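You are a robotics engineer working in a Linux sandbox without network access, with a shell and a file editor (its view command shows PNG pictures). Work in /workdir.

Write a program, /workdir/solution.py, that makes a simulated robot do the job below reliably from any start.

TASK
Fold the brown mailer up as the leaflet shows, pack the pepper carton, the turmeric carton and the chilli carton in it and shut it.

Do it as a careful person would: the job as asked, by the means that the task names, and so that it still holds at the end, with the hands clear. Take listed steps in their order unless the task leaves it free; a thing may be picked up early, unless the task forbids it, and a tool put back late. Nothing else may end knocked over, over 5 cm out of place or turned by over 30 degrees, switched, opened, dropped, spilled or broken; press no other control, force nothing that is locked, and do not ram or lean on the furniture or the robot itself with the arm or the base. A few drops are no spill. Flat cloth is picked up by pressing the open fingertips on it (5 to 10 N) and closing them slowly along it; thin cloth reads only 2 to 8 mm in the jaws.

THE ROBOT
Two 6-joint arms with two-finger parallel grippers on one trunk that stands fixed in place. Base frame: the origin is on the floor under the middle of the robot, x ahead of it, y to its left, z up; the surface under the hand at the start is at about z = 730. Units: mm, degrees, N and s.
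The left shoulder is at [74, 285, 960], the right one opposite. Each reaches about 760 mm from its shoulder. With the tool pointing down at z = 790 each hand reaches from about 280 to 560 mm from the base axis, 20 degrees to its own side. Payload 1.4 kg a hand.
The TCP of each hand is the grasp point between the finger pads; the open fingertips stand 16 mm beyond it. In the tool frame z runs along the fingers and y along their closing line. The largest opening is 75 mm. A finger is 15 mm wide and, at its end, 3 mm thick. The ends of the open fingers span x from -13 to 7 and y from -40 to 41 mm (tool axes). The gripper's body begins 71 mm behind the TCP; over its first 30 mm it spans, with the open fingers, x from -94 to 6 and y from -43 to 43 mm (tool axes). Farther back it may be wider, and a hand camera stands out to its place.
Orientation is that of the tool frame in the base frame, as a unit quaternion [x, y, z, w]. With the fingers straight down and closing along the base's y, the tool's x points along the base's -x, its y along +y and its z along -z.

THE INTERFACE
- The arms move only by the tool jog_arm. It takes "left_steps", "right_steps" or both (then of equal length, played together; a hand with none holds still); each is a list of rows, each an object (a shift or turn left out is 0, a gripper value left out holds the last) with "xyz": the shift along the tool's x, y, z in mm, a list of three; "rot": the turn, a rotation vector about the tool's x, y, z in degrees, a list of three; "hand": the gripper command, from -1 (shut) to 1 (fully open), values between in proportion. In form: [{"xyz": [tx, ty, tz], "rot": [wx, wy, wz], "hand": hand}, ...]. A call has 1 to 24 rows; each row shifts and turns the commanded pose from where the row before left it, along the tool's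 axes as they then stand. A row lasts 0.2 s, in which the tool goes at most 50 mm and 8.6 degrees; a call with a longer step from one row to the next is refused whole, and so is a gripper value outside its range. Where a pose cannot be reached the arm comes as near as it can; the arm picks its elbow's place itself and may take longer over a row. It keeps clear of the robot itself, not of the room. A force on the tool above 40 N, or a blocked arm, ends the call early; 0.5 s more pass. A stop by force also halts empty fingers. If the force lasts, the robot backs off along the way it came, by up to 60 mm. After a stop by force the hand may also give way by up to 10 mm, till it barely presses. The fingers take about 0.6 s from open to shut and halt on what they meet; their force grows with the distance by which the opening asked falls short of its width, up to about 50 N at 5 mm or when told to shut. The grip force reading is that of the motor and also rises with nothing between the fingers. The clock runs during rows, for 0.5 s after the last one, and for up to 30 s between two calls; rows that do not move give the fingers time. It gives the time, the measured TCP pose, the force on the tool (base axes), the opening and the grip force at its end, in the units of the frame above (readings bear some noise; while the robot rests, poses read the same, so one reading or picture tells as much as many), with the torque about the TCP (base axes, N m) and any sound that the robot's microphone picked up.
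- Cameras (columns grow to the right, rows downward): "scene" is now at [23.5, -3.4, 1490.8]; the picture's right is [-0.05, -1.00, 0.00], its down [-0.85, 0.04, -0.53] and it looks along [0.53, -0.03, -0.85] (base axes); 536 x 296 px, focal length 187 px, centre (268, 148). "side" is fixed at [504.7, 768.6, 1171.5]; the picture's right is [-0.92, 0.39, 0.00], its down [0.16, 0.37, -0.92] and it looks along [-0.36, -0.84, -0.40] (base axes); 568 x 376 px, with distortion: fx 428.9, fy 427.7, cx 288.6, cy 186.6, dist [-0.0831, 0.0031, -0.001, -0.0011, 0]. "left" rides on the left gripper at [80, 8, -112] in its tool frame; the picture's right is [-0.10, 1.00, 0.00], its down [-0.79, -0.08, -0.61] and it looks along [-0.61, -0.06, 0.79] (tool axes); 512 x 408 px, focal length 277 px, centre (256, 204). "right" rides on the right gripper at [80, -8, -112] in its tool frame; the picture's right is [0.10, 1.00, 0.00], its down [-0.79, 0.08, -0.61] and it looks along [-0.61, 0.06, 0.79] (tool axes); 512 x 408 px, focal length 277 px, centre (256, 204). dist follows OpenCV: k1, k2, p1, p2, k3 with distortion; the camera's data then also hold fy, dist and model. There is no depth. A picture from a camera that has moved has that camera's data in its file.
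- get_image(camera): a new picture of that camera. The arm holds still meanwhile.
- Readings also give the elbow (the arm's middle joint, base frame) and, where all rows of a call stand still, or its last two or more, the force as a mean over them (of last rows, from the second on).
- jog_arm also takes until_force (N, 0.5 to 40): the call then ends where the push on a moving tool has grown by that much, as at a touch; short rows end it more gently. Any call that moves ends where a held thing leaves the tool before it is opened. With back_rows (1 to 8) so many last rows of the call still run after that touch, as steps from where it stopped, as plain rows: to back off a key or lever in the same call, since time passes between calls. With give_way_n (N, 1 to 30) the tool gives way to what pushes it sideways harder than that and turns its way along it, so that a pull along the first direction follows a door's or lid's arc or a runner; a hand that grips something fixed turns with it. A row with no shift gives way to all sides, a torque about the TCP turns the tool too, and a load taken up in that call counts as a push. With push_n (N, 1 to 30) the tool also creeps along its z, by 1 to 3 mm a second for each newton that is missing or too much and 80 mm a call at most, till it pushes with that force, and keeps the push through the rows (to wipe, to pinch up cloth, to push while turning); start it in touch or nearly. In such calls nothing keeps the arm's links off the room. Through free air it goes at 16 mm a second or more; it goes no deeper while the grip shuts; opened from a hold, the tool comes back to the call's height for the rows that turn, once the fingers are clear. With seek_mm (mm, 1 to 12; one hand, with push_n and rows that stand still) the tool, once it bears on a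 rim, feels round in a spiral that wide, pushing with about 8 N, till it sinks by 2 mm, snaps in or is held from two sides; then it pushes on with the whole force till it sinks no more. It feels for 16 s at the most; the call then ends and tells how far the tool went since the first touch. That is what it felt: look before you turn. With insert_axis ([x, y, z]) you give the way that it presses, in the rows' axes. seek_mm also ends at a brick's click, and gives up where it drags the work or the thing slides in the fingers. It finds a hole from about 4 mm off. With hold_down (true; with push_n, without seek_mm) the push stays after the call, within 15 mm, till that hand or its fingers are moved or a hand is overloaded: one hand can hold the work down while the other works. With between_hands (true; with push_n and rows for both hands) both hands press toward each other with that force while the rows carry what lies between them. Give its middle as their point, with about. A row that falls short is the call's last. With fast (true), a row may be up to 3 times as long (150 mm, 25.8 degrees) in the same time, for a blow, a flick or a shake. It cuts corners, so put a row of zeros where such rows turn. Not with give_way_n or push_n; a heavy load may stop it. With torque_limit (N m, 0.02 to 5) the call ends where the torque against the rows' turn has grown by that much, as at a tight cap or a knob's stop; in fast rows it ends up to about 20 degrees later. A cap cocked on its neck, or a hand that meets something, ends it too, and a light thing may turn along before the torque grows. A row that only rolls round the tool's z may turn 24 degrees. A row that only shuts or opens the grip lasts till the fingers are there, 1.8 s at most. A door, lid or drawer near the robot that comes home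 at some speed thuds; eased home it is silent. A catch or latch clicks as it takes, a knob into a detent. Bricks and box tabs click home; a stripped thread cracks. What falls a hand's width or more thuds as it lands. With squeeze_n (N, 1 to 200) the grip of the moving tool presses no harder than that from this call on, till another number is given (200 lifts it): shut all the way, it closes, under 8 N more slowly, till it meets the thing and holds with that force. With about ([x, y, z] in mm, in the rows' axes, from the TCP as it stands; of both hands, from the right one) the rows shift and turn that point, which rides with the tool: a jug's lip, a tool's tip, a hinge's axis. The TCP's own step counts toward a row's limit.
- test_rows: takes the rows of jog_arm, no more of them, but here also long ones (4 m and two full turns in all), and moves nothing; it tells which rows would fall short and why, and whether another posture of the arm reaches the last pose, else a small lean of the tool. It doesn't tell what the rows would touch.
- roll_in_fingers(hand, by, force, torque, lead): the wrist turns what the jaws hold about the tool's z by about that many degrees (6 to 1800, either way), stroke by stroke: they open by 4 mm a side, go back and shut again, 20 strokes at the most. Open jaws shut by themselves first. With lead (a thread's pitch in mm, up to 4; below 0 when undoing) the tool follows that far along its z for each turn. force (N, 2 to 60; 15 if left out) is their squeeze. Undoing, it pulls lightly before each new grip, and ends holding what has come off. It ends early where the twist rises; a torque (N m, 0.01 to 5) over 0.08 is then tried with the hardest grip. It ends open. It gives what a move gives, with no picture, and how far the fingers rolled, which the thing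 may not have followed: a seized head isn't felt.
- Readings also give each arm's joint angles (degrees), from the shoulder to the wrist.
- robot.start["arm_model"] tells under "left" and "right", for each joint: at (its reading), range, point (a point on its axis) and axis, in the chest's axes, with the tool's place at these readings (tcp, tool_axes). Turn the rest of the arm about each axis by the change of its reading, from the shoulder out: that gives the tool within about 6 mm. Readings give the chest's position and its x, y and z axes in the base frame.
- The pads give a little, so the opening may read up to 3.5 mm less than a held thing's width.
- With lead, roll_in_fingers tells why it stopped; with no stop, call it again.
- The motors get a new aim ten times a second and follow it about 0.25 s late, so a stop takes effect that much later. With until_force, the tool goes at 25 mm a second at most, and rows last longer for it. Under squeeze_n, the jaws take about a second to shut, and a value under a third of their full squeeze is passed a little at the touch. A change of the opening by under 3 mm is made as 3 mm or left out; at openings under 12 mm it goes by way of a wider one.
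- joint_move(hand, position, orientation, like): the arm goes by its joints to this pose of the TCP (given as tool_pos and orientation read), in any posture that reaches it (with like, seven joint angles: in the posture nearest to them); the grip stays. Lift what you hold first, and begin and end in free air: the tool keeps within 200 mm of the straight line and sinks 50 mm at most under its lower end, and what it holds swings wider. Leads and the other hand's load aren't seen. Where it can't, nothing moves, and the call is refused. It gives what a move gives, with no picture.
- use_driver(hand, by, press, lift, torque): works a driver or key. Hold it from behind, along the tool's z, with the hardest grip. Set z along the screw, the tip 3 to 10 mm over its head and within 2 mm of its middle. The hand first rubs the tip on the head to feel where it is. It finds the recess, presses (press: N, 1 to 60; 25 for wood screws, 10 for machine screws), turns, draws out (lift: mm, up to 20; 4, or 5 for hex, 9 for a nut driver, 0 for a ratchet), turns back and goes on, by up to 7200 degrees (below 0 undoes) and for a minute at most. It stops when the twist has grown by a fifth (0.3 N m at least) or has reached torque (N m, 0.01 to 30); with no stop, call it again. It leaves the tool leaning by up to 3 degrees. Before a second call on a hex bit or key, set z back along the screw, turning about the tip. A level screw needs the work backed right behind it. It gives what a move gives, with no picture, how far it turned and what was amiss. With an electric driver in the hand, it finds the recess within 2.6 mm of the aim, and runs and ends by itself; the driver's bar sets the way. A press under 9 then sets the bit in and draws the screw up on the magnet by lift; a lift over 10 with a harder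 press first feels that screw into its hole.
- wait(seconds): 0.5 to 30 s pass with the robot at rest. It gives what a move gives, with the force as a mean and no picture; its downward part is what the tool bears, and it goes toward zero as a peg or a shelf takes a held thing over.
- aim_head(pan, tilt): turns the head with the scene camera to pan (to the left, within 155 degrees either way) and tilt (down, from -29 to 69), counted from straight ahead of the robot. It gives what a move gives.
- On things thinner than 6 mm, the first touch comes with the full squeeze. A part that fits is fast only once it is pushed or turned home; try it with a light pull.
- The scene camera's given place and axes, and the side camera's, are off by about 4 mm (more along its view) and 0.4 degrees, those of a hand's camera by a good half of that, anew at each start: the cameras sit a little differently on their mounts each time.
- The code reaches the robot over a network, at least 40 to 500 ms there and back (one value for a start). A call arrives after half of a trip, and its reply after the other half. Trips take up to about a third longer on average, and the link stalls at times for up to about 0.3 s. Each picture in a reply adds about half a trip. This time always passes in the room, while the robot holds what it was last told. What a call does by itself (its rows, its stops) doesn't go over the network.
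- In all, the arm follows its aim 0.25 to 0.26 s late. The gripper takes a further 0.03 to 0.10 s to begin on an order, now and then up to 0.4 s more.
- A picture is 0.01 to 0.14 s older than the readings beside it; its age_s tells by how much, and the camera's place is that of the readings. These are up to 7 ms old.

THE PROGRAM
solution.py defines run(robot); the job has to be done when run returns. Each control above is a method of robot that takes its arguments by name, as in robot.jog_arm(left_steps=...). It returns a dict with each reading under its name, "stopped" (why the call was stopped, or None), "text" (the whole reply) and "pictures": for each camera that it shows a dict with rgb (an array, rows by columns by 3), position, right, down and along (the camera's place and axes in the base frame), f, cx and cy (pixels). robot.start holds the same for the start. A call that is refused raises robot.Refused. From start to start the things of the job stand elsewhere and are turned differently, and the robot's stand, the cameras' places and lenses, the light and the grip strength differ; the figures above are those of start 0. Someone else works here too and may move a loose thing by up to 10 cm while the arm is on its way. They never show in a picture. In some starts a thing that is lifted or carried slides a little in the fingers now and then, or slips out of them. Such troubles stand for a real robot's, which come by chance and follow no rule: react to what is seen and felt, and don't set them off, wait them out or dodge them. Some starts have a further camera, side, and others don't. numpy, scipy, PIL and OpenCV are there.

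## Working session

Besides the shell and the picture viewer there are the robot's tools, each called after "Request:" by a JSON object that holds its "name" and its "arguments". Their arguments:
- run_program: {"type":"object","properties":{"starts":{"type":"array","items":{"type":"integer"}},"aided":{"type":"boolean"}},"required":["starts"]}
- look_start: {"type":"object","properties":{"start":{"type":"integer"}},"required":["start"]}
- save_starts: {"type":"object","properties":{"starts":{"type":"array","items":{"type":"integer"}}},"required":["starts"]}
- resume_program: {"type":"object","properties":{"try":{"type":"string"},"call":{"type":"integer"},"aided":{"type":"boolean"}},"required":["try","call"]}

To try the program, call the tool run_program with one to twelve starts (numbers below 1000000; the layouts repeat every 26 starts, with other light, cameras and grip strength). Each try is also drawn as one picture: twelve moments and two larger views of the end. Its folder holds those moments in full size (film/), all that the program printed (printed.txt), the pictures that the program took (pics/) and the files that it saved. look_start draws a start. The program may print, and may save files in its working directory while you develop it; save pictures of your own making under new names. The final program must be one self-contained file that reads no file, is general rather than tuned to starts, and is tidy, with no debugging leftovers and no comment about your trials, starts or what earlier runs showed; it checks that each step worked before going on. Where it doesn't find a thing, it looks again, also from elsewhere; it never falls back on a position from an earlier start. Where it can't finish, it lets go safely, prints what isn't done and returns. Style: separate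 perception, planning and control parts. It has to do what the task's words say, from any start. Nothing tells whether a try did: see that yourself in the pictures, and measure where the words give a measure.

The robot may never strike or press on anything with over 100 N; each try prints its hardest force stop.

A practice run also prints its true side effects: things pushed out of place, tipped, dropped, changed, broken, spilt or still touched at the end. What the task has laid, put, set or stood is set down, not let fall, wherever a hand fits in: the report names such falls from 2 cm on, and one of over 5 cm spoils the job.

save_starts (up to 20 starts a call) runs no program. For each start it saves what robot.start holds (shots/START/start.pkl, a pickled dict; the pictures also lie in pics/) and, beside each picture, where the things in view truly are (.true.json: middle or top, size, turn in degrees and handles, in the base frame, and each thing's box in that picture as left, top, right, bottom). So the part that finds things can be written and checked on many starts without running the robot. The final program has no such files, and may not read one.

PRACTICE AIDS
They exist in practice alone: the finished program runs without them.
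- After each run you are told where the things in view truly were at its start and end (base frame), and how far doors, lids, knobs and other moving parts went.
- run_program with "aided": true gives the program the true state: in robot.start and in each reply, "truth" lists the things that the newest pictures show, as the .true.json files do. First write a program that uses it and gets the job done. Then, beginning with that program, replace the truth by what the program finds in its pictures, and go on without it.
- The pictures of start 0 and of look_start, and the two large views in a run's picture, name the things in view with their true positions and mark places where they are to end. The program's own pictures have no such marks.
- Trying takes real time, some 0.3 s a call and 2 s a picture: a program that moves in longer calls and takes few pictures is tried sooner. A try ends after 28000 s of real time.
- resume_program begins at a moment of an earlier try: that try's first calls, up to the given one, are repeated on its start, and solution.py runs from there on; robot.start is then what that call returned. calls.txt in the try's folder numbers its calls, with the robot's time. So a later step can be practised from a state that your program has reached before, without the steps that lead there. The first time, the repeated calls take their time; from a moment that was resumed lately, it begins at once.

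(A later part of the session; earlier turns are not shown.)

```bash
cd /workdir; cat src/x_dev.py src/x_ops.py src/x_steps.py src/x_run.py tools/x.sh
```

```text
import pickle
np.set_printoptions(suppress=True, precision=1, linewidth=160)
CAL = {LEFT: ([-0.13, 0.64, -0.32, 2.27, 0.74, -3.17], [0.35, -0.25, 0.13], [10.4, -2.19, 1.8]),
       RIGHT: ([-0.37, 2.29, -0.03, 1.31, -3.17, -2.6], [-0.01, -2.23, -0.36], [5.12, -7.22, -1.0])}
TRUE_NAMES = {'front wall': 'front', 'back wall': 'back', 'lid': 'lid', 'tuck flap': 'tuck', 'lid flap': 'tuck', 'tuck': 'tuck'}
for _s in ('left', 'right'):
    for _a, _b in (('front ear', 'fear'), ('back ear', 'bear'), ('lid wing', 'wing'), ('outer wall', 'outer'), ('wall top', 'top'), ('inner wall', 'inner')):
        TRUE_NAMES[f'{_s} {_a}'] = _b + _s[0].upper()


class Spy:
    """Wraps the robot: logs calls and keeps the newest truth."""
    def __init__(self, robot):
        self.robot, self.start, self.Refused = robot, robot.start, robot.Refused
        self.things, self.log, self.last = {}, [], robot.start
        self.see(robot.start)

    def see(self, r):
        for t in r.get('truth') or []:
            self.things[t['name']] = t
        self.fresh = {t['name'] for t in r.get('truth') or []}

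    def __getattr__(self, name):
        def call(**k):
            r = getattr(self.robot, name)(**k)
            self.see(r)
            if 'time' in r: self.last = r
            snd = [l for l in r['text'].split('\n') if 'sound' in l or 'heard' in l or 'microphone' in l]
            if snd: print('   SOUND', snd)
            self.log.append(dict(call=name, args=k, reply={a: b for a, b in r.items() if a != 'text'}))
            return r
        return call

    def angles(self):
        return {TRUE_NAMES.get(n[13:], n[13:]): t['now'] for n, t in self.things.items() if 'now' in t}

    def mailer(self):
        t = self.things['brown mailer']
        return pose(rot(Z, t['yaw']), [t['centre'][0], t['centre'][1], 741.0])


class DevBase:
    def __init__(self, robot):
        self.spy = Spy(robot)
        self.mock = type(robot).__name__ == 'Mock'
        self.driver = Driver(self.spy)
        self.arms = self.driver.arms
        self.world = World()
        self.router = Router(self.arms, self.world)
        self.stager = Stager(self.arms, self.world)
        self.shown = {}
        for s, arm in self.arms.items():
            arm.offsets = np.array(CAL[s][0])
            arm.mount = pose(np.eye(3), arm.kin.base) @ pose(from_rotvec(CAL[s][1]), CAL[s][2]) @ pose(np.eye(3), -arm.kin.base)
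            arm.forget()
        if self.mock:
            robot.attach(self)
        self.look(first=True)

    def look(self, first=False, cam=None):
        if self.mock and not first:
            return
        if cam:
            self.spy.get_image(camera=cam)
        self.world.mailer = self.spy.mailer()
        self.world.angles.update({n: a for n, a in self.spy.angles().items() if first or any(TRUE_NAMES.get(f[13:]) == n for f in self.spy.fresh)})
        for n, t in self.spy.things.items():
            if n.endswith('carton'):
                self.world.cartons[n.split()[0]] = pose(rot(Z, t['yaw']), t['centre'])

    def shot(self, cam='side'):
        self.spy.get_image(camera=cam)
        if not self.mock and any(abs(a - self.shown.get(n, 0)) > 0.6 for n, a in self.spy.angles().items()):
            self.say('  seen')

    def say(self, tag, hand=None):
        if self.mock:
            return self.spy.robot.mark(tag)
        ang = {n: a for n, a in self.spy.angles().items() if abs(a - self.shown.get(n, 0)) > 0.6}
        self.shown.update(ang)
        t = self.spy.things['brown mailer']
        s = f"#{len(self.spy.log)} {self.spy.last['time']:.0f}s {tag} M{t['centre'][0]:.0f},{t['centre'][1]:.0f},{t['yaw']:.0f}" + (f" tilt{t['tilt']}" if t['tilt'] else '')
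        s += ' ' + ' '.join(f'{n}={a:.0f}' for n, a in ang.items())
        for h in ([] if hand is None else hand if isinstance(hand, list) else [hand]):
            arm = self.arms[h.side]
            s += f" |{arm.name[0]} {h.local(arm.where())} F{(h.frame[:3, :3].T @ arm.force * [h.side, 1, 1]).round(0)}"
        print(s)

    def save(self):
        pickle.dump({'log': self.spy.log, 'start': self.spy.start}, open('log.pkl', 'wb'))

    def reach(self, goals):
        for paths in self.router.plan(goals):
            self.driver.play(paths)
            for s in paths:
                self.arms[s].aim = goals[s]

    def move(self, *a, **k):
        self.driver.move(*a, **k)


def polar(hand, hinge, out):
    """Aims about a level crease: radius, fold angle, a level push toward the crease and a rise."""
    hinge, out = np.array([*hinge, 0.0]), np.array([*out, 0.0])

    def at(radius, angle, push=0.0, lift=0.0, **style):
        ray = out * np.cos(np.radians(angle)) + Z * np.sin(np.radians(angle))
        return hand(*(hinge + radius * ray + lift * Z), force=-push * out, **style)
    return at


class Job(DevBase):
    def hand(self, side, **style):
        return Hand(self.world.mailer, side, **style)

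    def stroke(self, side, keys, speed=60.0, rest=0, tag=None):
        if self.mock:
            for k, key in enumerate(keys):
                self.move({side: key.aim}, speed=speed)
                self.world.angles.update(key.angles)
                self.spy.robot.t -= 0.9 * (k > 0)
                self.say(f'{tag}.{k}')
            return
        self.move({side: [key.aim for key in keys]}, speed=speed, rest=rest)
        for key in keys:
            self.world.angles.update(key.angles)
        self.say(tag, self.hand(side))

    def press(self, hand, u, v, others=None, force=15.0):
        """One hand presses the card down, while the other may go to its place."""
        press = hand(u, v, 1, force=(0, 0, -force), tip=LOWEST)
        self.reach({hand.side: press.moved(-20 * press.R[:, 2]), **(others or {})})
        self.move({hand.side: [press.moved(-3 * press.R[:, 2]), press]}, speed=45)
        self.say('hold', hand)

    def withdraw(self, side, way=25):
        arm = self.arms[side]
        back = -arm.aim.R[:, 2]
        aims = [arm.aim.moved(part * way * unit(d)) for part in (1, 0.6, 0.3) for d in (back, back + Z, Z)]
        self.move({side: next((aim for aim in aims if arm.margin(aim) > 1), aims[-1])}, speed=120)

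    def touch(self, side, aim):
        """Sets a fingertip down on what is under an aim, and tells how far from there it came to rest."""
        self.move({side: [aim.moved(5 * Z), aim.moved(-9 * Z)]}, speed=40, rest=1)
        self.say('touch', self.hand(side))
        return self.arms[side].where()[2] - aim.point[2]

    def drag(self, centre, yaw):
        M = self.world.mailer
        turn = wrap(yaw - np.degrees(np.arctan2(M[1, 0], M[0, 0])))
        shift = np.array([*centre, M[2, 3]]) - M[:3, 3]
        frames = [pose(rot(Z, turn * t) @ M[:3, :3], M[:3, 3] + shift * t) for t in np.linspace(0, 1.2, 7)]
        at = lambda F, s, z, **k: Hand(F, s, camera=-70, lean=(0, -6), tip=(7, 0, 16))(108, 0, z, **k)
        self.reach({s: at(M, s, 22) for s in self.arms})
        ways = {}
        for s in self.arms:
            ways[s] = [at(M, s, 3), at(M, s, 1, force=(0, 0, -8))]
            for F0, F1 in zip(frames, frames[1:]):
                aim = at(F1, s, 1, force=(0, 0, -8))
                ways[s].append(replace(aim, force=aim.force + 3 * unit(aim.point - at(F0, s, 1).point)))
        self.move(ways, speed=40, rest=2)
        self.say('dragged', [Hand(frames[-1], s) for s in self.arms])
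        self.move({s: at(frames[-1], s, 25) for s in self.arms})
        self.world.mailer = pose(rot(Z, yaw), [*centre, 741])
        self.look()

    def fold_front(self):
        hand = self.hand(RIGHT, lean=(5, -16), camera=0, tip=(2, 0, 16))
        at = polar(hand, (70, -46), (0, -1))
        fold = lambda a, r=39: Key(at(r, a), {'front': a})
        keys = [Key(hand(70, -114, 18)), Key(hand(70, -112, -9)), Key(hand(70, -87, -8)), fold(10), fold(32)]
        keys += [fold(a) for a in (55, 75, 95, 115, 135, 148, 158)]
        self.press(self.hand(LEFT, lean=(30, 15), camera=-44), -10, 24, {RIGHT: keys[0].aim})
        self.stroke(RIGHT, keys[1:3], speed=40, tag='under')
        self.stroke(RIGHT, keys[3:6], speed=40, tag='lift')
        self.stroke(RIGHT, keys[6:], rest=1, tag='over')
        self.shot('side')
        self.stroke(RIGHT, [fold(140), fold(115), fold(90), Key(at(45, 60), {'front': 88})], speed=100, tag='free')
        self.withdraw(LEFT, 60)
        self.shot('right'); self.shot('left')
        self.look()

    def pinch(self, side, u, others=None, lean=15):
        """Takes the standing front wall between the fingers, and gives aims that roll the mailer to raise its far side."""
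        hand = self.hand(side, lean=(lean, 0), camera=0, tip=(0, 0, 0))
        edge = apply(self.world.mailer, [side * 85, 0, 0])

        def grip(roll=0.0, lift=0.0, height=36, opening=0.0):
            aim, T = hand(u, -46, height, opening=opening), turn_about(edge, self.world.mailer[:3, 1], side * roll)
            return replace(aim, point=apply(T, aim.point) + lift * Z, R=T[:3, :3] @ aim.R)

        self.reach({side: grip(height=80, opening=36), **(others or {})})
        self.move({side: [grip(opening=36), grip()]}, rest=2)
        self.say('pinched', hand)
        return grip

    def fold_back(self):
        hand = self.hand(RIGHT, lean=(54, -4), camera=-90, tip=(4, 0, 16))
        at = polar(hand, (66, 46), (0, 1))
        fold = lambda a, **style: Key(at(39, a, **style), {'back': a, 'lid': 0})
        key = lambda point, lean, back, lid, wing: Key(hand(*point, lean=lean), {'back': back, 'lid': lid, 'wingR': wing})
        grip = self.pinch(LEFT, 40, {RIGHT: hand(142, 150, 22)})
        self.move({LEFT: grip(10, 2), RIGHT: hand(138, 150, 7)})
        self.move({RIGHT: hand(100, 150, 6)}, speed=60)
        self.move({LEFT: [grip(), grip(opening=30)]})
        self.say('under', hand)
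        holder = self.hand(LEFT, lean=(20, 0), camera=0, tip=(4, -36, 16), opening=70)
        self.move({LEFT: [holder(40, 10, 14), holder(40, 10, 3), holder(40, 10, 1, force=(0, 0, -15))]}, speed=70)
        self.say('hold', holder)
        self.shot('side')
        self.stroke(RIGHT, [key((78, 149, 12), (54, -4), 12, 5, 28), key((54, 143, 28), (54, -2), 25, 8, 44), key((52, 128, 56), (53, 2), 38, 12, 40)], speed=60, tag='b40')
        self.shot('side')
        if not self.mock and self.spy.angles()['back'] < 15:
            raise Trouble('not under')
        self.stroke(RIGHT, [key((54, 104, 76), (52, 6), 52, 16, 28), key((60, 80, 70), (50, 10), 64, 10, 22)], speed=60, tag='b64')
        self.stroke(RIGHT, [key((66, 62, 42), (48, 14), 72, 0, 20), fold(88, lean=(48, 14))], speed=50, tag='b88')
        self.shot('side')
        self.stroke(RIGHT, [fold(72, lean=(48, 16))], speed=50, tag="b72")
        self.press(self.hand(LEFT, lean=(45, 0), camera=-90), 128, -15)
        self.stroke(RIGHT, [fold(90, lean=(48, 14)), fold(110, lean=(42, 10)), fold(125, lean=(35, 8))], speed=50, tag='b125')
        self.shot('side')
        self.stroke(RIGHT, [fold(138, lean=(28, 5)), fold(148, lean=(20, 3)), fold(160, lean=(15, 0))], speed=40, rest=1, tag='b157')
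        self.shot('side')
        self.stroke(RIGHT, [fold(138, lean=(28, 5)), fold(110, lean=(42, 10)), fold(85, lean=(48, 14)), Key(at(42, 60, lean=(48, 14)), {'back': 86}), Key(hand(135, 78, 45, lean=(48, 14)))], speed=100, tag='free')
        self.withdraw(LEFT, 50)
        self.shot('right'); self.shot('left'); self.shot('side')
        self.look()


STEPS = [('drag', lambda j: j.drag((378, 8), -90)), ('front', Job.fold_front), ('back', Job.fold_back), ('end', None)]


def checkpoint(job, name):
    if not job.mock:
        state = dict(arms={s: (a.command, a.aim.__dict__, a.sent_opening, a.mount, a.offsets) for s, a in job.arms.items()}, world=job.world.__dict__,
                     things=job.spy.things, calls=job.before + len(job.spy.log), model=job.spy.start['arm_model'])
        pickle.dump(state, open(f'cp_{name}.pkl', 'wb'))
        print('== checkpoint', name, state['calls'])


def run(robot):
    state = pickle.loads(bytes.fromhex(RESUME)) if RESUME else None
    if state:
        robot.start.setdefault('arm_model', state['model'])
        robot.start['truth'] = list(state['things'].values())
    job = Job(robot)
    job.before = 0
    if state:
        job.before = state['calls']
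        job.world.__dict__.update(state['world'])
        for s, (command, aim, opening, mount, offsets) in state['arms'].items():
            a = job.arms[s]
            a.command, a.aim, a.sent_opening, a.mount, a.offsets = command, Aim(**aim), opening, mount, offsets
            if job.mock:
                robot.T[a.name], robot.w[a.name] = command, opening
    names = [n for n, _ in STEPS]
    try:
        for name, step in STEPS[names.index(FIRST) if FIRST else 0:names.index(LAST) + 1 if LAST else None]:
            checkpoint(job, name)
            if job.mock: print('==', name)
            step(job)
        checkpoint(job, names[names.index(LAST) + 1] if LAST and LAST != names[-1] else 'end')
    except Trouble as t:
        print('TROUBLE', t)
        job.say('trouble')
    job.shot()
    job.save()
#!/bin/bash
# x.sh FIRST LAST [run number to resume from]
cd /workdir
python3 - "$@" > /tmp/x_head.py <<'P'
import sys,glob,pickle
first,last=[a if a!='-' else '' for a in sys.argv[1:3]]
res=''
if len(sys.argv)>3:
    f=glob.glob(f'/workdir/runs/{int(sys.argv[3]):03d}_*/cp_{first}.pkl')[0]; res=open(f,'rb').read().hex()
    print('resume',f.split('/')[3],'call',pickle.load(open(f,'rb'))['calls'],file=sys.stderr)
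print(f'\nFIRST,LAST,RESUME={first!r},{last!r},{res!r}')
P
tools/mk.sh src/x_dev.py src/x_ops.py src/x_steps.py /tmp/x_head.py src/x_run.py
```

```bash
cd /workdir; cat src/kin.py src/arms.py src/solid.py src/route.py
```

```text
from copy import copy
from dataclasses import dataclass, field, replace

import cv2
import numpy as np
from scipy.spatial.transform import Rotation as Rot


def unit(v):
    v = np.asarray(v, float)
    return v / np.linalg.norm(v)


def rot(axis, deg):
    return cv2.Rodrigues(unit(axis) * np.radians(deg))[0]


def rotvec(R):
    return Rot.from_matrix(R).as_rotvec(degrees=True)


def from_rotvec(w):
    return cv2.Rodrigues(np.radians(np.asarray(w, float)))[0]


def pose(R=np.eye(3), p=(0, 0, 0)):
    T = np.eye(4)
    T[:3, :3] = R
    T[:3, 3] = p
    return T


def inv(T):
    return pose(T[:3, :3].T, -T[:3, :3].T @ T[:3, 3])


def apply(T, pts):
    return np.asarray(pts, float) @ T[:3, :3].T + T[:3, 3]


def turn_about(point, axis, deg):
    R = rot(axis, deg)
    return pose(R, np.asarray(point, float) - R @ point)


def wrap(deg):
    return (deg + 180.0) % 360.0 - 180.0


X, Y, Z = np.eye(3)


class Kinematics:
    """Forward and inverse kinematics of one arm, from the robot's own arm model."""
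    USED = [0, 1, 3, 4, 5, 6]

    def __init__(self, model, chest):
        pick = lambda key: np.array(model[key], float)[self.USED]
        self.at, self.limits = pick('at'), pick('range')
        self.points = pick('point') + chest
        self.axes = np.array([unit(a) for a in pick('axis')])
        U, _, Vt = np.linalg.svd(np.array(model['tool_axes']).T)
        self.home = pose(U @ Vt, np.array(model['tcp']) + chest)
        p, a = self.points, self.axes
        self.base = p[0]
        self.sign = np.sign(a[0][2])
        out = np.cross(a[1], Z)
        flat = lambda q: np.array([(q - self.base) @ out, q[2]])
        wrist = p[4] + a[4] * ((p[5] - p[4]) @ a[4])
        self.wrist = apply(inv(self.home), wrist)
        self.shoulder = flat(p[1])
        links = np.diff([flat(p[1]), flat(p[2]), flat(p[3]), flat(wrist)], axis=0)
        self.lengths = np.linalg.norm(links, axis=1)
        self.zero = np.zeros(6)
        self.zero = self.at - self.ik(self.home)

    def frames(self, q):
        """The displacement of each link from the model's posture."""
        T, out = np.eye(4), []
        for point, axis, angle in zip(self.points, self.axes, np.asarray(q) - self.at):
            T = T @ turn_about(point, axis, angle)
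            out.append(T)
        return out

    def fk(self, q):
        return self.frames(q)[-1] @ self.home

    def ik(self, T):
        """Elbow-up joint angles for a tool pose, or None where it is too far."""
        R = T[:3, :3]
        w = R @ self.wrist + T[:3, 3] - self.base
        heading = np.arctan2(w[1], w[0])
        out = np.array([np.cos(heading), np.sin(heading), 0.0])
        side = np.array([-out[1], out[0], 0.0])
        z = R[:, 2]
        pitch = np.arctan2(z @ out, z[2]) % (2 * np.pi)
        a, b, c = self.lengths
        d = np.array([w @ out - c * np.sin(pitch), w[2] + self.base[2] - c * np.cos(pitch)]) - self.shoulder
        n = np.hypot(*d)
        if not abs(a - b) < n < a + b:
            return None
        upper = np.arctan2(d[0], d[1]) - np.arccos((a * a + n * n - b * b) / (2 * a * n))
        elbow = np.pi - np.arccos((a * a + b * b - n * n) / (2 * a * b))
        swing = np.arcsin(np.clip(z @ side, -1, 1))
        straight = out * np.cos(pitch) - Z * np.sin(pitch)
        roll = np.arctan2(np.cross(straight, R[:, 0]) @ z, straight @ R[:, 0])
        q = np.degrees([self.sign * heading, upper, elbow, pitch - upper - elbow, -self.sign * swing, self.sign * roll])
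        return q + self.zero

    def torques(self, q, point, force):
        """Joint torques (N m) that push with this force at this point."""
        return np.array([(T[:3, :3] @ a) @ np.cross(point - apply(T, p), force) / 1000
                         for T, p, a in zip(self.frames(q), self.points, self.axes)])

    def margin(self, q):
        """Degrees left to the nearest joint limit; far below zero out of reach."""
        if q is None:
            return -99.0
        room = np.minimum(q - self.limits[:, 0], self.limits[:, 1] - q)
        room[2] -= 20.0
        return float(room.min())


RIGHT, LEFT = 1, -1
TIP = np.array([0.0, 0.0, 16.0])


class Trouble(Exception):
    """A step that cannot be carried on as planned."""


@dataclass
class Aim:
    """Where a point of the hand shall be, how the hand is turned and opened, and how hard it pushes there."""
    point: np.ndarray
    R: np.ndarray
    tip: np.ndarray = field(default_factory=TIP.copy)
    force: np.ndarray = field(default_factory=lambda: np.zeros(3))
    opening: float = 0.0

    def pose(self):
        return pose(self.R, self.point - self.R @ self.tip)

    def moved(self, shift):
        return replace(self, point=self.point + shift, force=np.zeros(3))

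    def towards(self, goal, t):
        mix = lambda a, b: a + (b - a) * t
        return Aim(mix(self.point, goal.point), self.R @ from_rotvec(t * rotvec(self.R.T @ goal.R)),
                   mix(self.tip, goal.tip), mix(self.force, goal.force), mix(self.opening, goal.opening))


class Arm:
    """One arm: its geometry as calibrated, and what it was last told."""
    STIFFNESS = np.array([280.0, 280.0, 280.0, 22.0, 20.0, 15.0])

    def __init__(self, side, start):
        self.side = side
        self.name = 'right' if side == RIGHT else 'left'
        self.kin = Kinematics(start['arm_model'][self.name], np.array(start['chest position']))
        self.shape = ArmShape(self.kin, side)
        self.mount, self.offsets = np.eye(4), np.zeros(6)
        self.read(start)
        self.sent_opening = self.width
        self.forget()

    def read(self, reply):
        n = self.name
        self.reading = pose(Rot.from_quat(reply[n + '_orientation']).as_matrix(), reply[n + '_tool_pos'])
        self.width = reply[n + '_gripper_width']
        self.force = np.array(reply.get(n + '_mean force', reply[n + '_contact_force']))

    def forget(self):
        """Take the measured pose for the commanded one."""
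        self.command = self.reading.copy()
        self.rest_at(self.joints(), self.sent_opening)

    def rest_at(self, q, opening):
        T = self.pose_at(q)
        self.aim = Aim(apply(T, TIP), T[:3, :3], opening=opening)

    def joints(self):
        return self.kin.ik(self.reading)

    def pose_at(self, q):
        return self.mount @ self.kin.fk(q + self.offsets)

    def where(self, tip=None):
        """Where a point of the hand is by the readings."""
        return apply(self.pose_at(self.joints()), self.aim.tip if tip is None else tip)

    def solve(self, aim):
        """The joint command for an aim, its push included, or None out of reach."""
        q = self.kin.ik(inv(self.mount) @ aim.pose())
        if q is None:
            return None
        if aim.force.any():
            q = q + np.degrees(self.kin.torques(q, apply(inv(self.mount), aim.point), aim.force) / self.STIFFNESS)
        return q - self.offsets

    def margin(self, aim):
        return self.kin.margin(self.solve(aim))

    def solids(self, q, opening):
        return self.shape.solids(q + self.offsets, opening, self.mount)


class Driver:
    """Turns aims and joint paths into the robot's rows."""
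    ROWS, ROW_MM, ROW_DEG = 24, 48.0, 8.3

    def __init__(self, robot):
        self.robot = robot
        self.arms = {side: Arm(side, robot.start) for side in (RIGHT, LEFT)}

    def note(self, reply):
        for arm in self.arms.values():
            arm.read(reply)
        self.reply = reply

    def move(self, ways, speed=60.0, rest=0):
        """Each hand goes through its aims on straight lines; the hands pass aims of the same number together."""
        ways = {s: w if isinstance(w, list) else [w] for s, w in ways.items()}
        count = max(map(len, ways.values()))
        ways = {s: [self.arms[s].aim] + w + w[-1:] * (count - len(w)) for s, w in ways.items()}
        paths = {s: [] for s in ways}
        for k in range(count):
            rows = max(self.rows_between(w[k], w[k + 1], speed) for w in ways.values())
            for s, w in ways.items():
                for t in np.arange(1, rows + 1) / rows:
                    aim = w[k].towards(w[k + 1], t)
                    q = self.arms[s].solve(aim)
                    if self.arms[s].kin.margin(q) < 0:
                        raise Trouble(f'the {self.arms[s].name} hand does not reach {aim.point.round()}')
                    paths[s].append((q, aim.opening))
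        self.play(paths, rest)
        for s, w in ways.items():
            self.arms[s].aim = w[-1]

    @staticmethod
    def rows_between(a, b, speed):
        way = np.linalg.norm(b.point - a.point) + np.linalg.norm(b.force - a.force) + abs(b.opening - a.opening) / 3
        return max(1, int(np.ceil(max(way / (0.2 * speed), np.linalg.norm(rotvec(a.R.T @ b.R)) / 6.0) - 1e-6)))

    def play(self, paths, rest=0):
        """Runs lists of (joint angles, opening), one entry a row or more where the step is too long."""
        count = max(map(len, paths.values())) + rest
        paths = {s: p + p[-1:] * (count - len(p)) for s, p in paths.items()}
        rows = {s: [] for s in paths}
        for k in range(count):
            poses = {s: self.arms[s].kin.fk(p[k][0]) for s, p in paths.items()}
            steps = {s: inv(self.arms[s].command) @ T for s, T in poses.items()}
            parts = 1 + int(max(max(np.linalg.norm(D[:3, 3]) / self.ROW_MM, np.linalg.norm(rotvec(D[:3, :3])) / self.ROW_DEG)
                                for D in steps.values()))
            for s, D in steps.items():
                rows[s] += self.split(self.arms[s], D, parts, paths[s][k][1], paths[s][-1][1])
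                self.arms[s].command = poses[s]
        total = len(next(iter(rows.values())))
        size = int(np.ceil(total / np.ceil(total / self.ROWS)))
        for k in range(0, total, size):
            self.note(self.robot.jog_arm(**{self.arms[s].name + '_steps': r[k:k + size] for s, r in rows.items()}))
            if self.reply['stopped']:
                for s in rows:
                    self.arms[s].sent_opening = self.arms[s].width
                    self.arms[s].forget()
                raise Trouble(self.reply['stopped'])

    @staticmethod
    def split(arm, D, parts, opening, last_opening):
        turn = rotvec(D[:3, :3]) / parts
        rows = [{'xyz': (from_rotvec(turn * k).T @ D[:3, 3] / parts).round(4).tolist(), 'rot': turn.round(5).tolist()}
                for k in range(parts)]
        change = abs(opening - arm.sent_opening)
        if change >= 3 or (change > 0.5 and opening == last_opening):
            rows[0]['hand'] = float(np.clip(opening / 37.5 - 1, -1, 1))
            arm.sent_opening = opening
        return rows

    def wait(self, seconds):
        self.note(self.robot.wait(seconds=seconds))


def block(x, y, z, radius=0.0):
    """A box with rounded edges: (frame, half sizes of its core, radius)."""
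    lo, hi = np.sort(np.array([x, y, z], float), axis=1).T
    return pose(np.eye(3), (lo + hi) / 2), (hi - lo) / 2 - radius, radius


def capsule(a, b, radius):
    a, b = np.asarray(a, float), np.asarray(b, float)
    z = unit(b - a)
    x = unit(np.cross(z, [0.3, 0.5, 0.8]))
    return pose(np.column_stack([x, np.cross(z, x), z]), (a + b) / 2), np.array([0, 0, np.linalg.norm(b - a) / 2]), radius


class Solids:
    """A set of rounded boxes."""

    def __init__(self, frames, halves, radii):
        self.frames, self.halves, self.radii = np.array(frames), np.array(halves), np.array(radii)
        grids = []
        for half, radius in zip(self.halves, self.radii):
            ticks = [np.linspace(-h, h, 1 + int(np.ceil(2 * h / max(25.0, radius)))) for h in half]
            grids.append(np.stack(np.meshgrid(*ticks), -1).reshape(-1, 3))
        self.owner = np.repeat(np.arange(len(grids)), [len(g) for g in grids])
        self.grid = np.concatenate(grids)

    def placed(self, frames):
        other = copy(self)
        other.frames = frames
        return other

    def distances(self, points):
        """The distance of each point from each solid, below zero inside it."""
        local = (points[None] - self.frames[:, None, :3, 3]) @ self.frames[:, :3, :3]
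        out = np.abs(local) - self.halves[:, None]
        return np.linalg.norm(np.maximum(out, 0), axis=2) + np.minimum(out.max(2), 0) - self.radii[:, None]

    def beads(self):
        """Points on the cores, with the radius around each."""
        frames = self.frames[self.owner]
        return np.einsum('nij,nj->ni', frames[:, :3, :3], self.grid) + frames[:, :3, 3], self.radii[self.owner]


class ArmShape:
    """The room that an arm takes up."""
    FINGER = [(16, 2, -9, 4), (2, -12, -16, 6), (-12, -24, -28, 11), (-24, -36, -44, 16), (-36, -51, -70, 23), (-51, -66, -80, 23)]

    def __init__(self, kin, side):
        self.kin = kin
        camera = np.array([80, -8 * side, -112])
        hand = [block((-94, 6), (-43, 43), (-101, -66), 4), capsule((-44, 0, -115), (-44, 0, -175), 30),
                block(*np.column_stack([camera - 13, camera + 13]), 5), capsule((-20, 0, -125), camera, 5)]
        p, a = kin.points, kin.axes
        wrist = apply(kin.home, kin.wrist)
        out = unit(p[4] - wrist)
        fingers = [block((back, 7), (0, s * thick), (z0, z1)) for z0, z1, back, thick in self.FINGER for s in (-1, 1)]
        parts = [(5, kin.home @ T, half, radius) for T, half, radius in fingers + hand] + [
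            (3, *capsule(wrist + 45 * out, wrist + 70 * out, 30)), (3, *capsule(p[3], wrist + 55 * out, 22)),
            (2, *capsule(p[3] - 15 * a[3], p[3] + 15 * a[3], 32)), (2, *capsule(p[2], p[3], 33))]
        self.links = [part[0] for part in parts]
        self.shut = Solids(*list(zip(*parts))[1:])
        self.spread = np.zeros_like(self.shut.frames)
        self.spread[:len(fingers), :3, 3] = np.outer([-0.5, 0.5] * len(self.FINGER), kin.home[:3, 1])

    def solids(self, q, opening, mount):
        links = mount @ np.array(self.kin.frames(q))
        return self.shut.placed(links[self.links] @ (self.shut.frames + opening * self.spread))


PLATFORM = Solids(*zip(block((-200, 162), (-430, 430), (793, 860))))


class Router:
    """Finds ways through free air, past the things on the board and the other arm."""
    ROOM = 14.0

    def __init__(self, arms, world):
        self.arms, self.world = arms, world

    def clearance(self, solids, things, other):
        """How far an arm is from the board and the things on it, and from the rest of the robot."""
        points, radii = solids.beads()
        room = min((points[:, 2] - radii).min() - self.world.board_z, solids.distances(things).min(initial=99))
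        return np.array([room, min((part.distances(points) - radii).min() for part in (PLATFORM, other)) - 6])

    def steps(self, arm, stations):
        """Joint angles and openings along straight lines in joint space, a row apart."""
        path = []
        for (q0, w0), (q1, w1) in zip(stations, stations[1:]):
            poses = [arm.kin.fk(q0 + (q1 - q0) * t) for t in np.linspace(0, 1, 5)]
            D = [inv(a) @ b for a, b in zip(poses, poses[1:])]
            rows = max(max(np.linalg.norm(d[:3, 3]) / 36, np.linalg.norm(rotvec(d[:3, :3])) / 8.0) for d in D) * 4
            rows = max(1, int(np.ceil(max(rows, np.abs(q1 - q0).max() / 12, abs(w1 - w0) / 25))))
            path += [(q0 + (q1 - q0) * t, w0 + (w1 - w0) * t) for t in np.arange(1, rows + 1) / rows]
        return path

    def candidates(self, arm, goal):
        start = arm.aim.moved(np.zeros(3))
        for height in (0, 45, 80, 125, 175, 235):
            for aside in (0, 70, 150):
                vias = []
                for aim in (start, goal):
                    lift = max(0.0, self.world.board_z + height - aim.point[2])
                    vias.append([aim.moved(lift * Z), aim.moved(lift * Z - arm.side * aside * Y)][:2 if aside else 1])
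                stations = [(arm.solve(a), a.opening) for a in [start] + vias[0] + vias[1][::-1] + [goal]]
                stations = stations[:1] + [s for s in stations[1:-1] if arm.kin.margin(s[0]) > 1] + stations[-1:]
                stations = [s for k, s in enumerate(stations) if k == 0 or np.abs(s[0] - stations[k - 1][0]).max() > 0.01 or s[1] != stations[k - 1][1]]
                yield self.steps(arm, stations) or stations

    def way(self, side, goal, other_aim):
        """The shortest free path of one arm to an aim, and how far its clearance falls short."""
        arm, mate = self.arms[side], self.arms[-side]
        if arm.margin(goal) < 0:
            raise Trouble(f'the {arm.name} hand does not reach {goal.point.round()}')
        things, other = self.world.obstacles(), mate.solids(mate.solve(other_aim), other_aim.opening)
        gap = lambda q, w: self.clearance(arm.solids(q, w), things, other)
        first = (arm.solve(arm.aim.moved(np.zeros(3))), arm.aim.opening)
        last = (arm.solve(goal), goal.opening)
        ends = [(first[0], gap(*first)), (last[0], np.maximum(gap(*last), [-99, 8]))]
        needed = lambda q: np.minimum(self.ROOM, np.minimum(*[g - 1 + 0.5 * np.abs(q - end).max() for end, g in ends]))
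        best = None
        for path in sorted(self.candidates(arm, goal), key=len):
            short = 0.0
            for (q0, w0), (q1, w1) in zip([first] + path, path):
                short = max([short] + [max(needed(q) - gap(q, max(w0, w1))) for q in ((q0 + q1) / 2, q1)])
                if best and short >= best[1]:
                    break
            if best is None or short < best[1]:
                best = (path, short)
            if short <= 0:
                break
        return best

    def together(self, paths):
        """Whether both arms keep apart when they run their paths at once."""
        at = lambda s, k: self.arms[s].solids(*paths[s][min(k, len(paths[s]) - 1)])
        gaps = []
        for k in range(max(map(len, paths.values()))):
            points, radii = at(LEFT, k).beads()
            gaps.append((at(RIGHT, k).distances(points) - radii).min())
        return min(gaps) > min(30.0, gaps[0] - 1, gaps[-1] - 1)

    def plan(self, goals):
        """A list of moves, each with the paths of one arm or both."""
        if len(goals) == 1:
            (side, goal), = goals.items()
            options = [{side: self.way(side, goal, self.arms[-side].aim)}]
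        else:
            options = []
            for s in goals:
                options.append({s: self.way(s, goals[s], self.arms[-s].aim), -s: self.way(-s, goals[-s], goals[s])})
                if max(short for _, short in options[-1].values()) <= 0:
                    break
        worst = lambda option: max(short for _, short in option.values())
        option = min(options, key=worst)
        if worst(option) > self.ROOM - 4:
            raise Trouble(f'no free way ({worst(option):.0f} mm short)')
        paths = {s: path for s, (path, _) in option.items()}
        return [paths] if len(paths) == 2 and self.together(paths) else [{s: p} for s, p in paths.items()]
```

```bash
cd /workdir; cat tools/mock.py tools/opt.py tools/last.sh tools/mk.sh tools/up.py; cat src/stage.py | head -30; ls runs; ls runs/022_start1 runs/022_start1/*/ | head -60
```

```text
# kinematic mock: plays solution.py, reports clearances at each mark and draws them
import sys,os,copy,pickle,json,glob,time
sys.path.insert(0,'/workdir/tools')
import numpy as np, geo
from dev import tile
G={'__name__':'sol'}; exec(compile(open('/workdir/solution.py').read(),'solution.py','exec'),G); globals().update({k:v for k,v in G.items() if not k.startswith('__')})
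NAMES=[f'f{i}' for i in range(6) for s in 'ab']+['body','motor','cam','rod','j5','l4','j4','fore']
class Mock:
    class Refused(Exception): pass
    def __init__(s,n=1):
        s.start=pickle.load(open(f'/workdir/shots/{n}/start.pkl','rb'))
        T={}
        for f in glob.glob(f'/workdir/shots/{n}/pics/*.true.json'):
            for t in json.load(open(f))['things']: T[t['name']]=t
        s.truth=s.start['truth']=list(T.values())
        s.T={h:pose(Rot.from_quat(s.start[h+'_orientation']).as_matrix(),s.start[h+'_tool_pos']) for h in ('left','right')}
        s.w={h:75 for h in s.T}; s.t=0; s.n=0; s.worst={}; s.ims=[]; s.tags=[]
    def attach(s,job): s.job=job
    def low(s,k,v,info):
        if k not in s.worst or v<s.worst[k][0]: s.worst[k]=(v,info)
    def check(s):
        S={}
        for a in s.job.arms.values():
            q=a.kin.ik(s.T[a.name]); S[a.name]=so=a.solids(q,s.w[a.name]); p,r=so.beads()
            room=np.minimum(q-a.kin.limits[:,0],a.kin.limits[:,1]-q); room[2]-=20
            s.low(a.name[0]+'m',room.min(),f'j{room.argmin()+1}')
            s.low(a.name[0]+'plat',(PLATFORM.distances(p)-r).min(),'')
            s.low(a.name[0]+'floor',(p[:,2]-r)[so.owner>=10].min()-740,'')
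        p,r=S['left'].beads(); d=S['right'].distances(p)-r; s.low('arms',d.min(),NAMES[d.min(1).argmin()]); s.S=S
    def mark(s,tag):
        s.check(); w=s.job.world; fr=panel_frames(w.angles); out=''
        for h,so in s.S.items():
            hits=[]
            for n,p in PANEL_POINTS.items():
                P=apply(w.mailer@fr[n],p); P=P[P[:,2]>745]
                if len(P):
                    d=so.distances(P).min(1)
                    if d.min()<7: hits.append(f'{n}:{NAMES[d.argmin()]}:{d.min():.0f}')
            if hits: out+=f' {h[0]}[{" ".join(hits)}]'
        lim={'m':8,'plat':20,'floor':12,'arms':22}
        bad=' '.join(f'{k}={v[0]:.0f}{v[1]}' for k,v in s.worst.items() if v[0]<lim[k if k=='arms' else k[1:]])
        if out or bad or os.environ.get('ALL'): print(f'{s.n:3d} {s.t:4.0f}s {tag:14s}',out,'  !!'+bad if bad else ''); s.worst={}
        if any(tag.startswith(a) for a in sys.argv[1:]):
            hands={a.name:(a.pose_at(a.kin.ik(s.T[a.name])),s.w[a.name]) for a in s.job.arms.values()}
            for eye in json.loads(os.environ.get('EYES','[[60,-520,330],[520,160,300]]')):
                s.ims.append(geo.scene(w.mailer,w.angles,hands,eye,tag,620,size=(480,400)))
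    def reply(s):
        s.n+=1
        r=dict(time=s.t,stopped=None,text='',truth=s.truth)
        for h in s.T:
            r[h+'_tool_pos']=s.T[h][:3,3].tolist(); r[h+'_orientation']=Rot.from_matrix(s.T[h][:3,:3]).as_quat().tolist()
            r[h+'_contact_force']=[0,0,4.]; r[h+'_gripper_width']=s.w[h]; r[h+'_grasp_force']=0
        return r
    def jog_arm(s,left_steps=None,right_steps=None,**k):
        S={h:v for h,v in (('left',left_steps),('right',right_steps)) if v}
        for i in range(len(next(iter(S.values())))):
            for h,v in S.items():
                assert np.linalg.norm(v[i]['xyz'])<=50 and np.linalg.norm(v[i]['rot'])<=8.6
                s.T[h]=s.T[h]@pose(from_rotvec(v[i].get('rot',[0,0,0])),v[i].get('xyz',[0,0,0]))
                if 'hand' in v[i]: s.w[h]=(v[i]['hand']+1)*37.5
            s.t+=.2; s.check()
        s.t+=.9
        return s.reply()
    def joint_move(s,hand,position,orientation,**k):
        s.T[hand]=pose(Rot.from_quat(orientation).as_matrix(),position); s.t+=1.5; return s.reply()
    def wait(s,seconds): s.t+=seconds; return s.reply()
    def aim_head(s,**k): return s.reply()
    def get_image(s,camera): s.n+=1; return dict(stopped=None,text='',truth=s.truth,pictures={camera:None})
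os.chdir('/tmp'); m=Mock(int(os.environ.get('START',1)))
try: G['run'](m)
finally:
    if m.ims: tile(m.ims,4,'m')
print('time',round(m.t))
# offline helper: clearance breakdown and style search at the three work places
import sys,pickle,itertools; sys.path.insert(0,'/workdir/tools')
import numpy as np
src=''.join(open(f'/workdir/src/{n}.py').read() for n in 'kin blank solid arms world route stage'.split())
s=open('/workdir/src/x_ops.py').read(); src+=s[:s.index('class Job')]
exec(compile(src,'core','exec'))
np.set_printoptions(suppress=True,precision=1,linewidth=170)
START=pickle.load(open('/workdir/shots/1/start.pkl','rb'))
ARMS={s:Arm(s,START) for s in (RIGHT,LEFT)}
W=World(); ST=Stager(ARMS,W)
PLACES=[pose(rot(Z,-90),[x,y,741]) for x,y in ((368,-52),(380,8),(415,44))]
NAMES=[f'f{i}' for i in range(6) for s in 'ab']+['body','motor','cam','rod','j5','l4','j4','fore']
def gaps(side,aim,M,angles,touch=(),free=2,other=None):
    arm=ARMS[side]; q=arm.solve(replace(aim,force=np.zeros(3)))
    if q is None: return {'reach':-99}
    room=np.minimum(q-arm.kin.limits[:,0],arm.kin.limits[:,1]-q); room[2]-=20
    so=arm.solids(q,aim.opening); p,r=so.beads()
    g={f'j{room.argmin()+1}':1.5*room.min(),'plat':(PLATFORM.distances(p)-r).min()-8,'floor':(p[:,2]-r)[so.owner>=6].min()-740+4}
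    fr=panel_frames(angles)
    for n,P in PANEL_POINTS.items():
        P=apply(M@fr[n],P); P=P[P[:,2]>745]
        if len(P):
            d=so.distances(P).min(1); d[:6]+=5
            if n in touch: d[:free]=99
            g[f'{n}:{NAMES[d.argmin()]}']=d.min()
    if other is not None:
        o=ARMS[-side]; qo=o.solve(replace(other,force=np.zeros(3)))
        g['arms']=-99 if qo is None else (o.solids(qo,other.opening).distances(p)-r).min()-10
    return g
def worst(items):
    out=[]
    for tag,g in items:
        out+=[(v,f'{tag}/{k}') for k,v in g.items()]
    out.sort(); return out
def tune(fn,seeds,steps,bonus=lambda x:0,places=PLACES,show=4,cap=20):
    def all_(x): return worst([(f'p{i}.{t}',g) for i,M in enumerate(places) for t,g in fn(x,M)])
    def score(x):
        v=np.minimum([w[0] for w in all_(x)[:12]],cap)
        return -4*np.log(np.exp(-v/4).sum())+bonus(x)
    res=sorted([climb(score,s,steps) for s in sorted(map(np.array,seeds),key=score)[-3:]],key=lambda r:-r[1])
    for x,v in res: print(np.round(x,0),f'{v:.1f}',' '.join(f'{n}={g:.0f}' for g,n in all_(x)[:show]))
    return res[0][0]
def show(fn,x,places=PLACES,n=8):
    print(x,' '.join(f'{t}={g:.0f}' for g,t in worst([(f'p{i}.{t}',g) for i,M in enumerate(places) for t,g in fn(np.array(x,float),M)])[:n]))
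#!/bin/bash
# prints the last run's output and tiles its last n pictures
cd /workdir; date; d=$(ls -d runs/* | tail -1); echo $d; [ -n "$4" ] && cut -c1-220 $d/printed.txt | tail -$4; tail -1 $d/calls.txt; python3 tools/up.py v/a.png ${2:-1.2} ${3:-3} $(ls $d/pics/*.png | grep -v /000_ | tail -${1:-6})
#!/bin/bash
cd /workdir; cat src/kin.py src/blank.py src/solid.py src/arms.py src/world.py src/route.py src/stage.py "$@" > solution.py; python3 -c "import ast;ast.parse(open('/workdir/solution.py').read())"; date
import sys, cv2, numpy as np
# usage: up.py out scale file[:x0,y0,x1,y1] ... ; tiles
out=sys.argv[1]; sc=float(sys.argv[2]); cols=int(sys.argv[3])
ims=[]
for a in sys.argv[4:]:
    p=a.split(':'); im=cv2.imread(p[0])
    if len(p)>1:
        x0,y0,x1,y1=map(int,p[1].split(',')); im=im[y0:y1,x0:x1]
    ims.append(cv2.resize(im,None,fx=sc,fy=sc,interpolation=cv2.INTER_CUBIC if sc>1 else cv2.INTER_AREA))
h=max(i.shape[0] for i in ims); w=max(i.shape[1] for i in ims)
rows=(len(ims)+cols-1)//cols
M=np.zeros((rows*h,cols*w,3),np.uint8)
for k,i in enumerate(ims):
    M[k//cols*h:k//cols*h+i.shape[0],k%cols*w:k%cols*w+i.shape[1]]=i
cv2.imwrite(out,M)


@dataclass
class Key:
    """An aim of the working hand, and the crease angles to expect when it is there."""
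    aim: Aim
    angles: dict = field(default_factory=dict)


def climb(score, start, steps, rounds=3):
    """Pattern search for the highest score."""
    best, value, steps = np.array(start, float), score(start), np.array(steps, float)
    for _ in range(rounds):
        better = True
        while better:
            better = False
            for move in np.concatenate([np.diag(steps), -np.diag(steps)]):
                if move.any() and (trial := score(best + move)) > value + 0.05:
                    best, value, better = best + move, trial, True
        steps /= 2
    return best, value


class Stager:
    """Picks how the hands lean and turn, so that they keep clear of the mailer, the robot and each other."""
    AMPLE = 18.0
    TIPS = 6

    def __init__(self, arms, world):
        self.arms, self.world = arms, world
003_start0
004_start1
005_start1
006_start1
007_start1
008_start1
009_start1
010_start1
011_start1
012_start1
013_start1
014_start1
015_start1
016_start1
017_start1
018_start1
019_start1
020_start1
021_start1
022_start1
runs/022_start1:
calls.txt
cp_back.pkl
cp_end.pkl
film
film.png
log.pkl
pics
printed.txt
solution.py

runs/022_start1/film/:
00_29s.png
01_36s.png
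02_36s.png
03_42s.png
04_49s.png
05_55s.png
06_55s.png
07_62s.png
08_67s.png
09_72s.png
10_72s.png
11_74s.png

runs/022_start1/pics/:
020_left.json
020_left.png
029_side.json
029_side.png
032_side.json
032_side.png
035_side.json
035_side.png
042_side.json
042_side.png
044_side.json
044_side.png
048_right.json
048_right.png
050_left.json
050_left.png
051_side.json
051_side.png
052_side.json
052_side.png
```

View /workdir/start0/pics/000_scene.png

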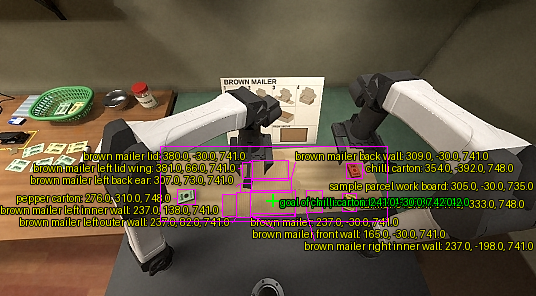

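```bash
cd /workdir; cut -c1-200 runs/022_start1/printed.txt | tail -40; python3 tools/up.py v/a.png 1.0 3 runs/022_start1/pics/{029,032,035,042,044,051}_side.png
```

```text
== checkpoint back 14
#2 39s pinched M381,15,-87 front=90 fearR=-6 fearL=-6 |l [ 38.7 -47.   37.2] F[-1.  1.  2.]
#5 44s under M381,21,-86 tilt4 front=78 innerL=1 topL=1 outerL=1 bearL=1 back=1 wingR=2 |r [100.2 147.8   5. ] F[ 1.  6. -2.]
#6 46s hold M381,22,-85 front=77 back=5 lid=2 wingR=9 |l [41.4  8.1  0.2] F[-1. -1. 18.]
#8 49s b40 M383,23,-83 outerL=0 back=26 lid=7 wingR=52 |r [ 59.7 134.9  47. ] F[ 3.  8. -2.]
#10 52s b64 M383,23,-83 back=62 wingR=25 |r [61.5 84.3 66.6] F[-1.  7. -2.]
#11 54s b88 M383,23,-83 back=88 lid=0 |r [65.8 52.4 38.7] F[-1.  9. -1.]
#13 55s b72 M383,23,-83 back=75 |r [65.1 60.9 36.9] F[ 1. -5.  1.]
#15 62s hold M367,53,-96 tilt1 back=43 wingR=26 |l [132.9 -16.9  -2.8] F[ 5.  0. 16.]
#16 64s b125 M364,52,-98 back=56 bearR=27 wingR=43 |r [65.9 31.  36.2] F[5. 7. 6.]
#17 64s   seen M364,52,-98 back=55 bearR=30
#18 67s b157 M364,52,-97 bearR=63 wingR=88 |r [72.6 10.1 13. ] F[4. 3. 3.]
#20 71s free M364,51,-97 wingL=1 back=39 bearR=32 wingR=45 |r [134.6  77.2  46.4] F[ 0. -8.  1.]
== checkpoint end 38
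```

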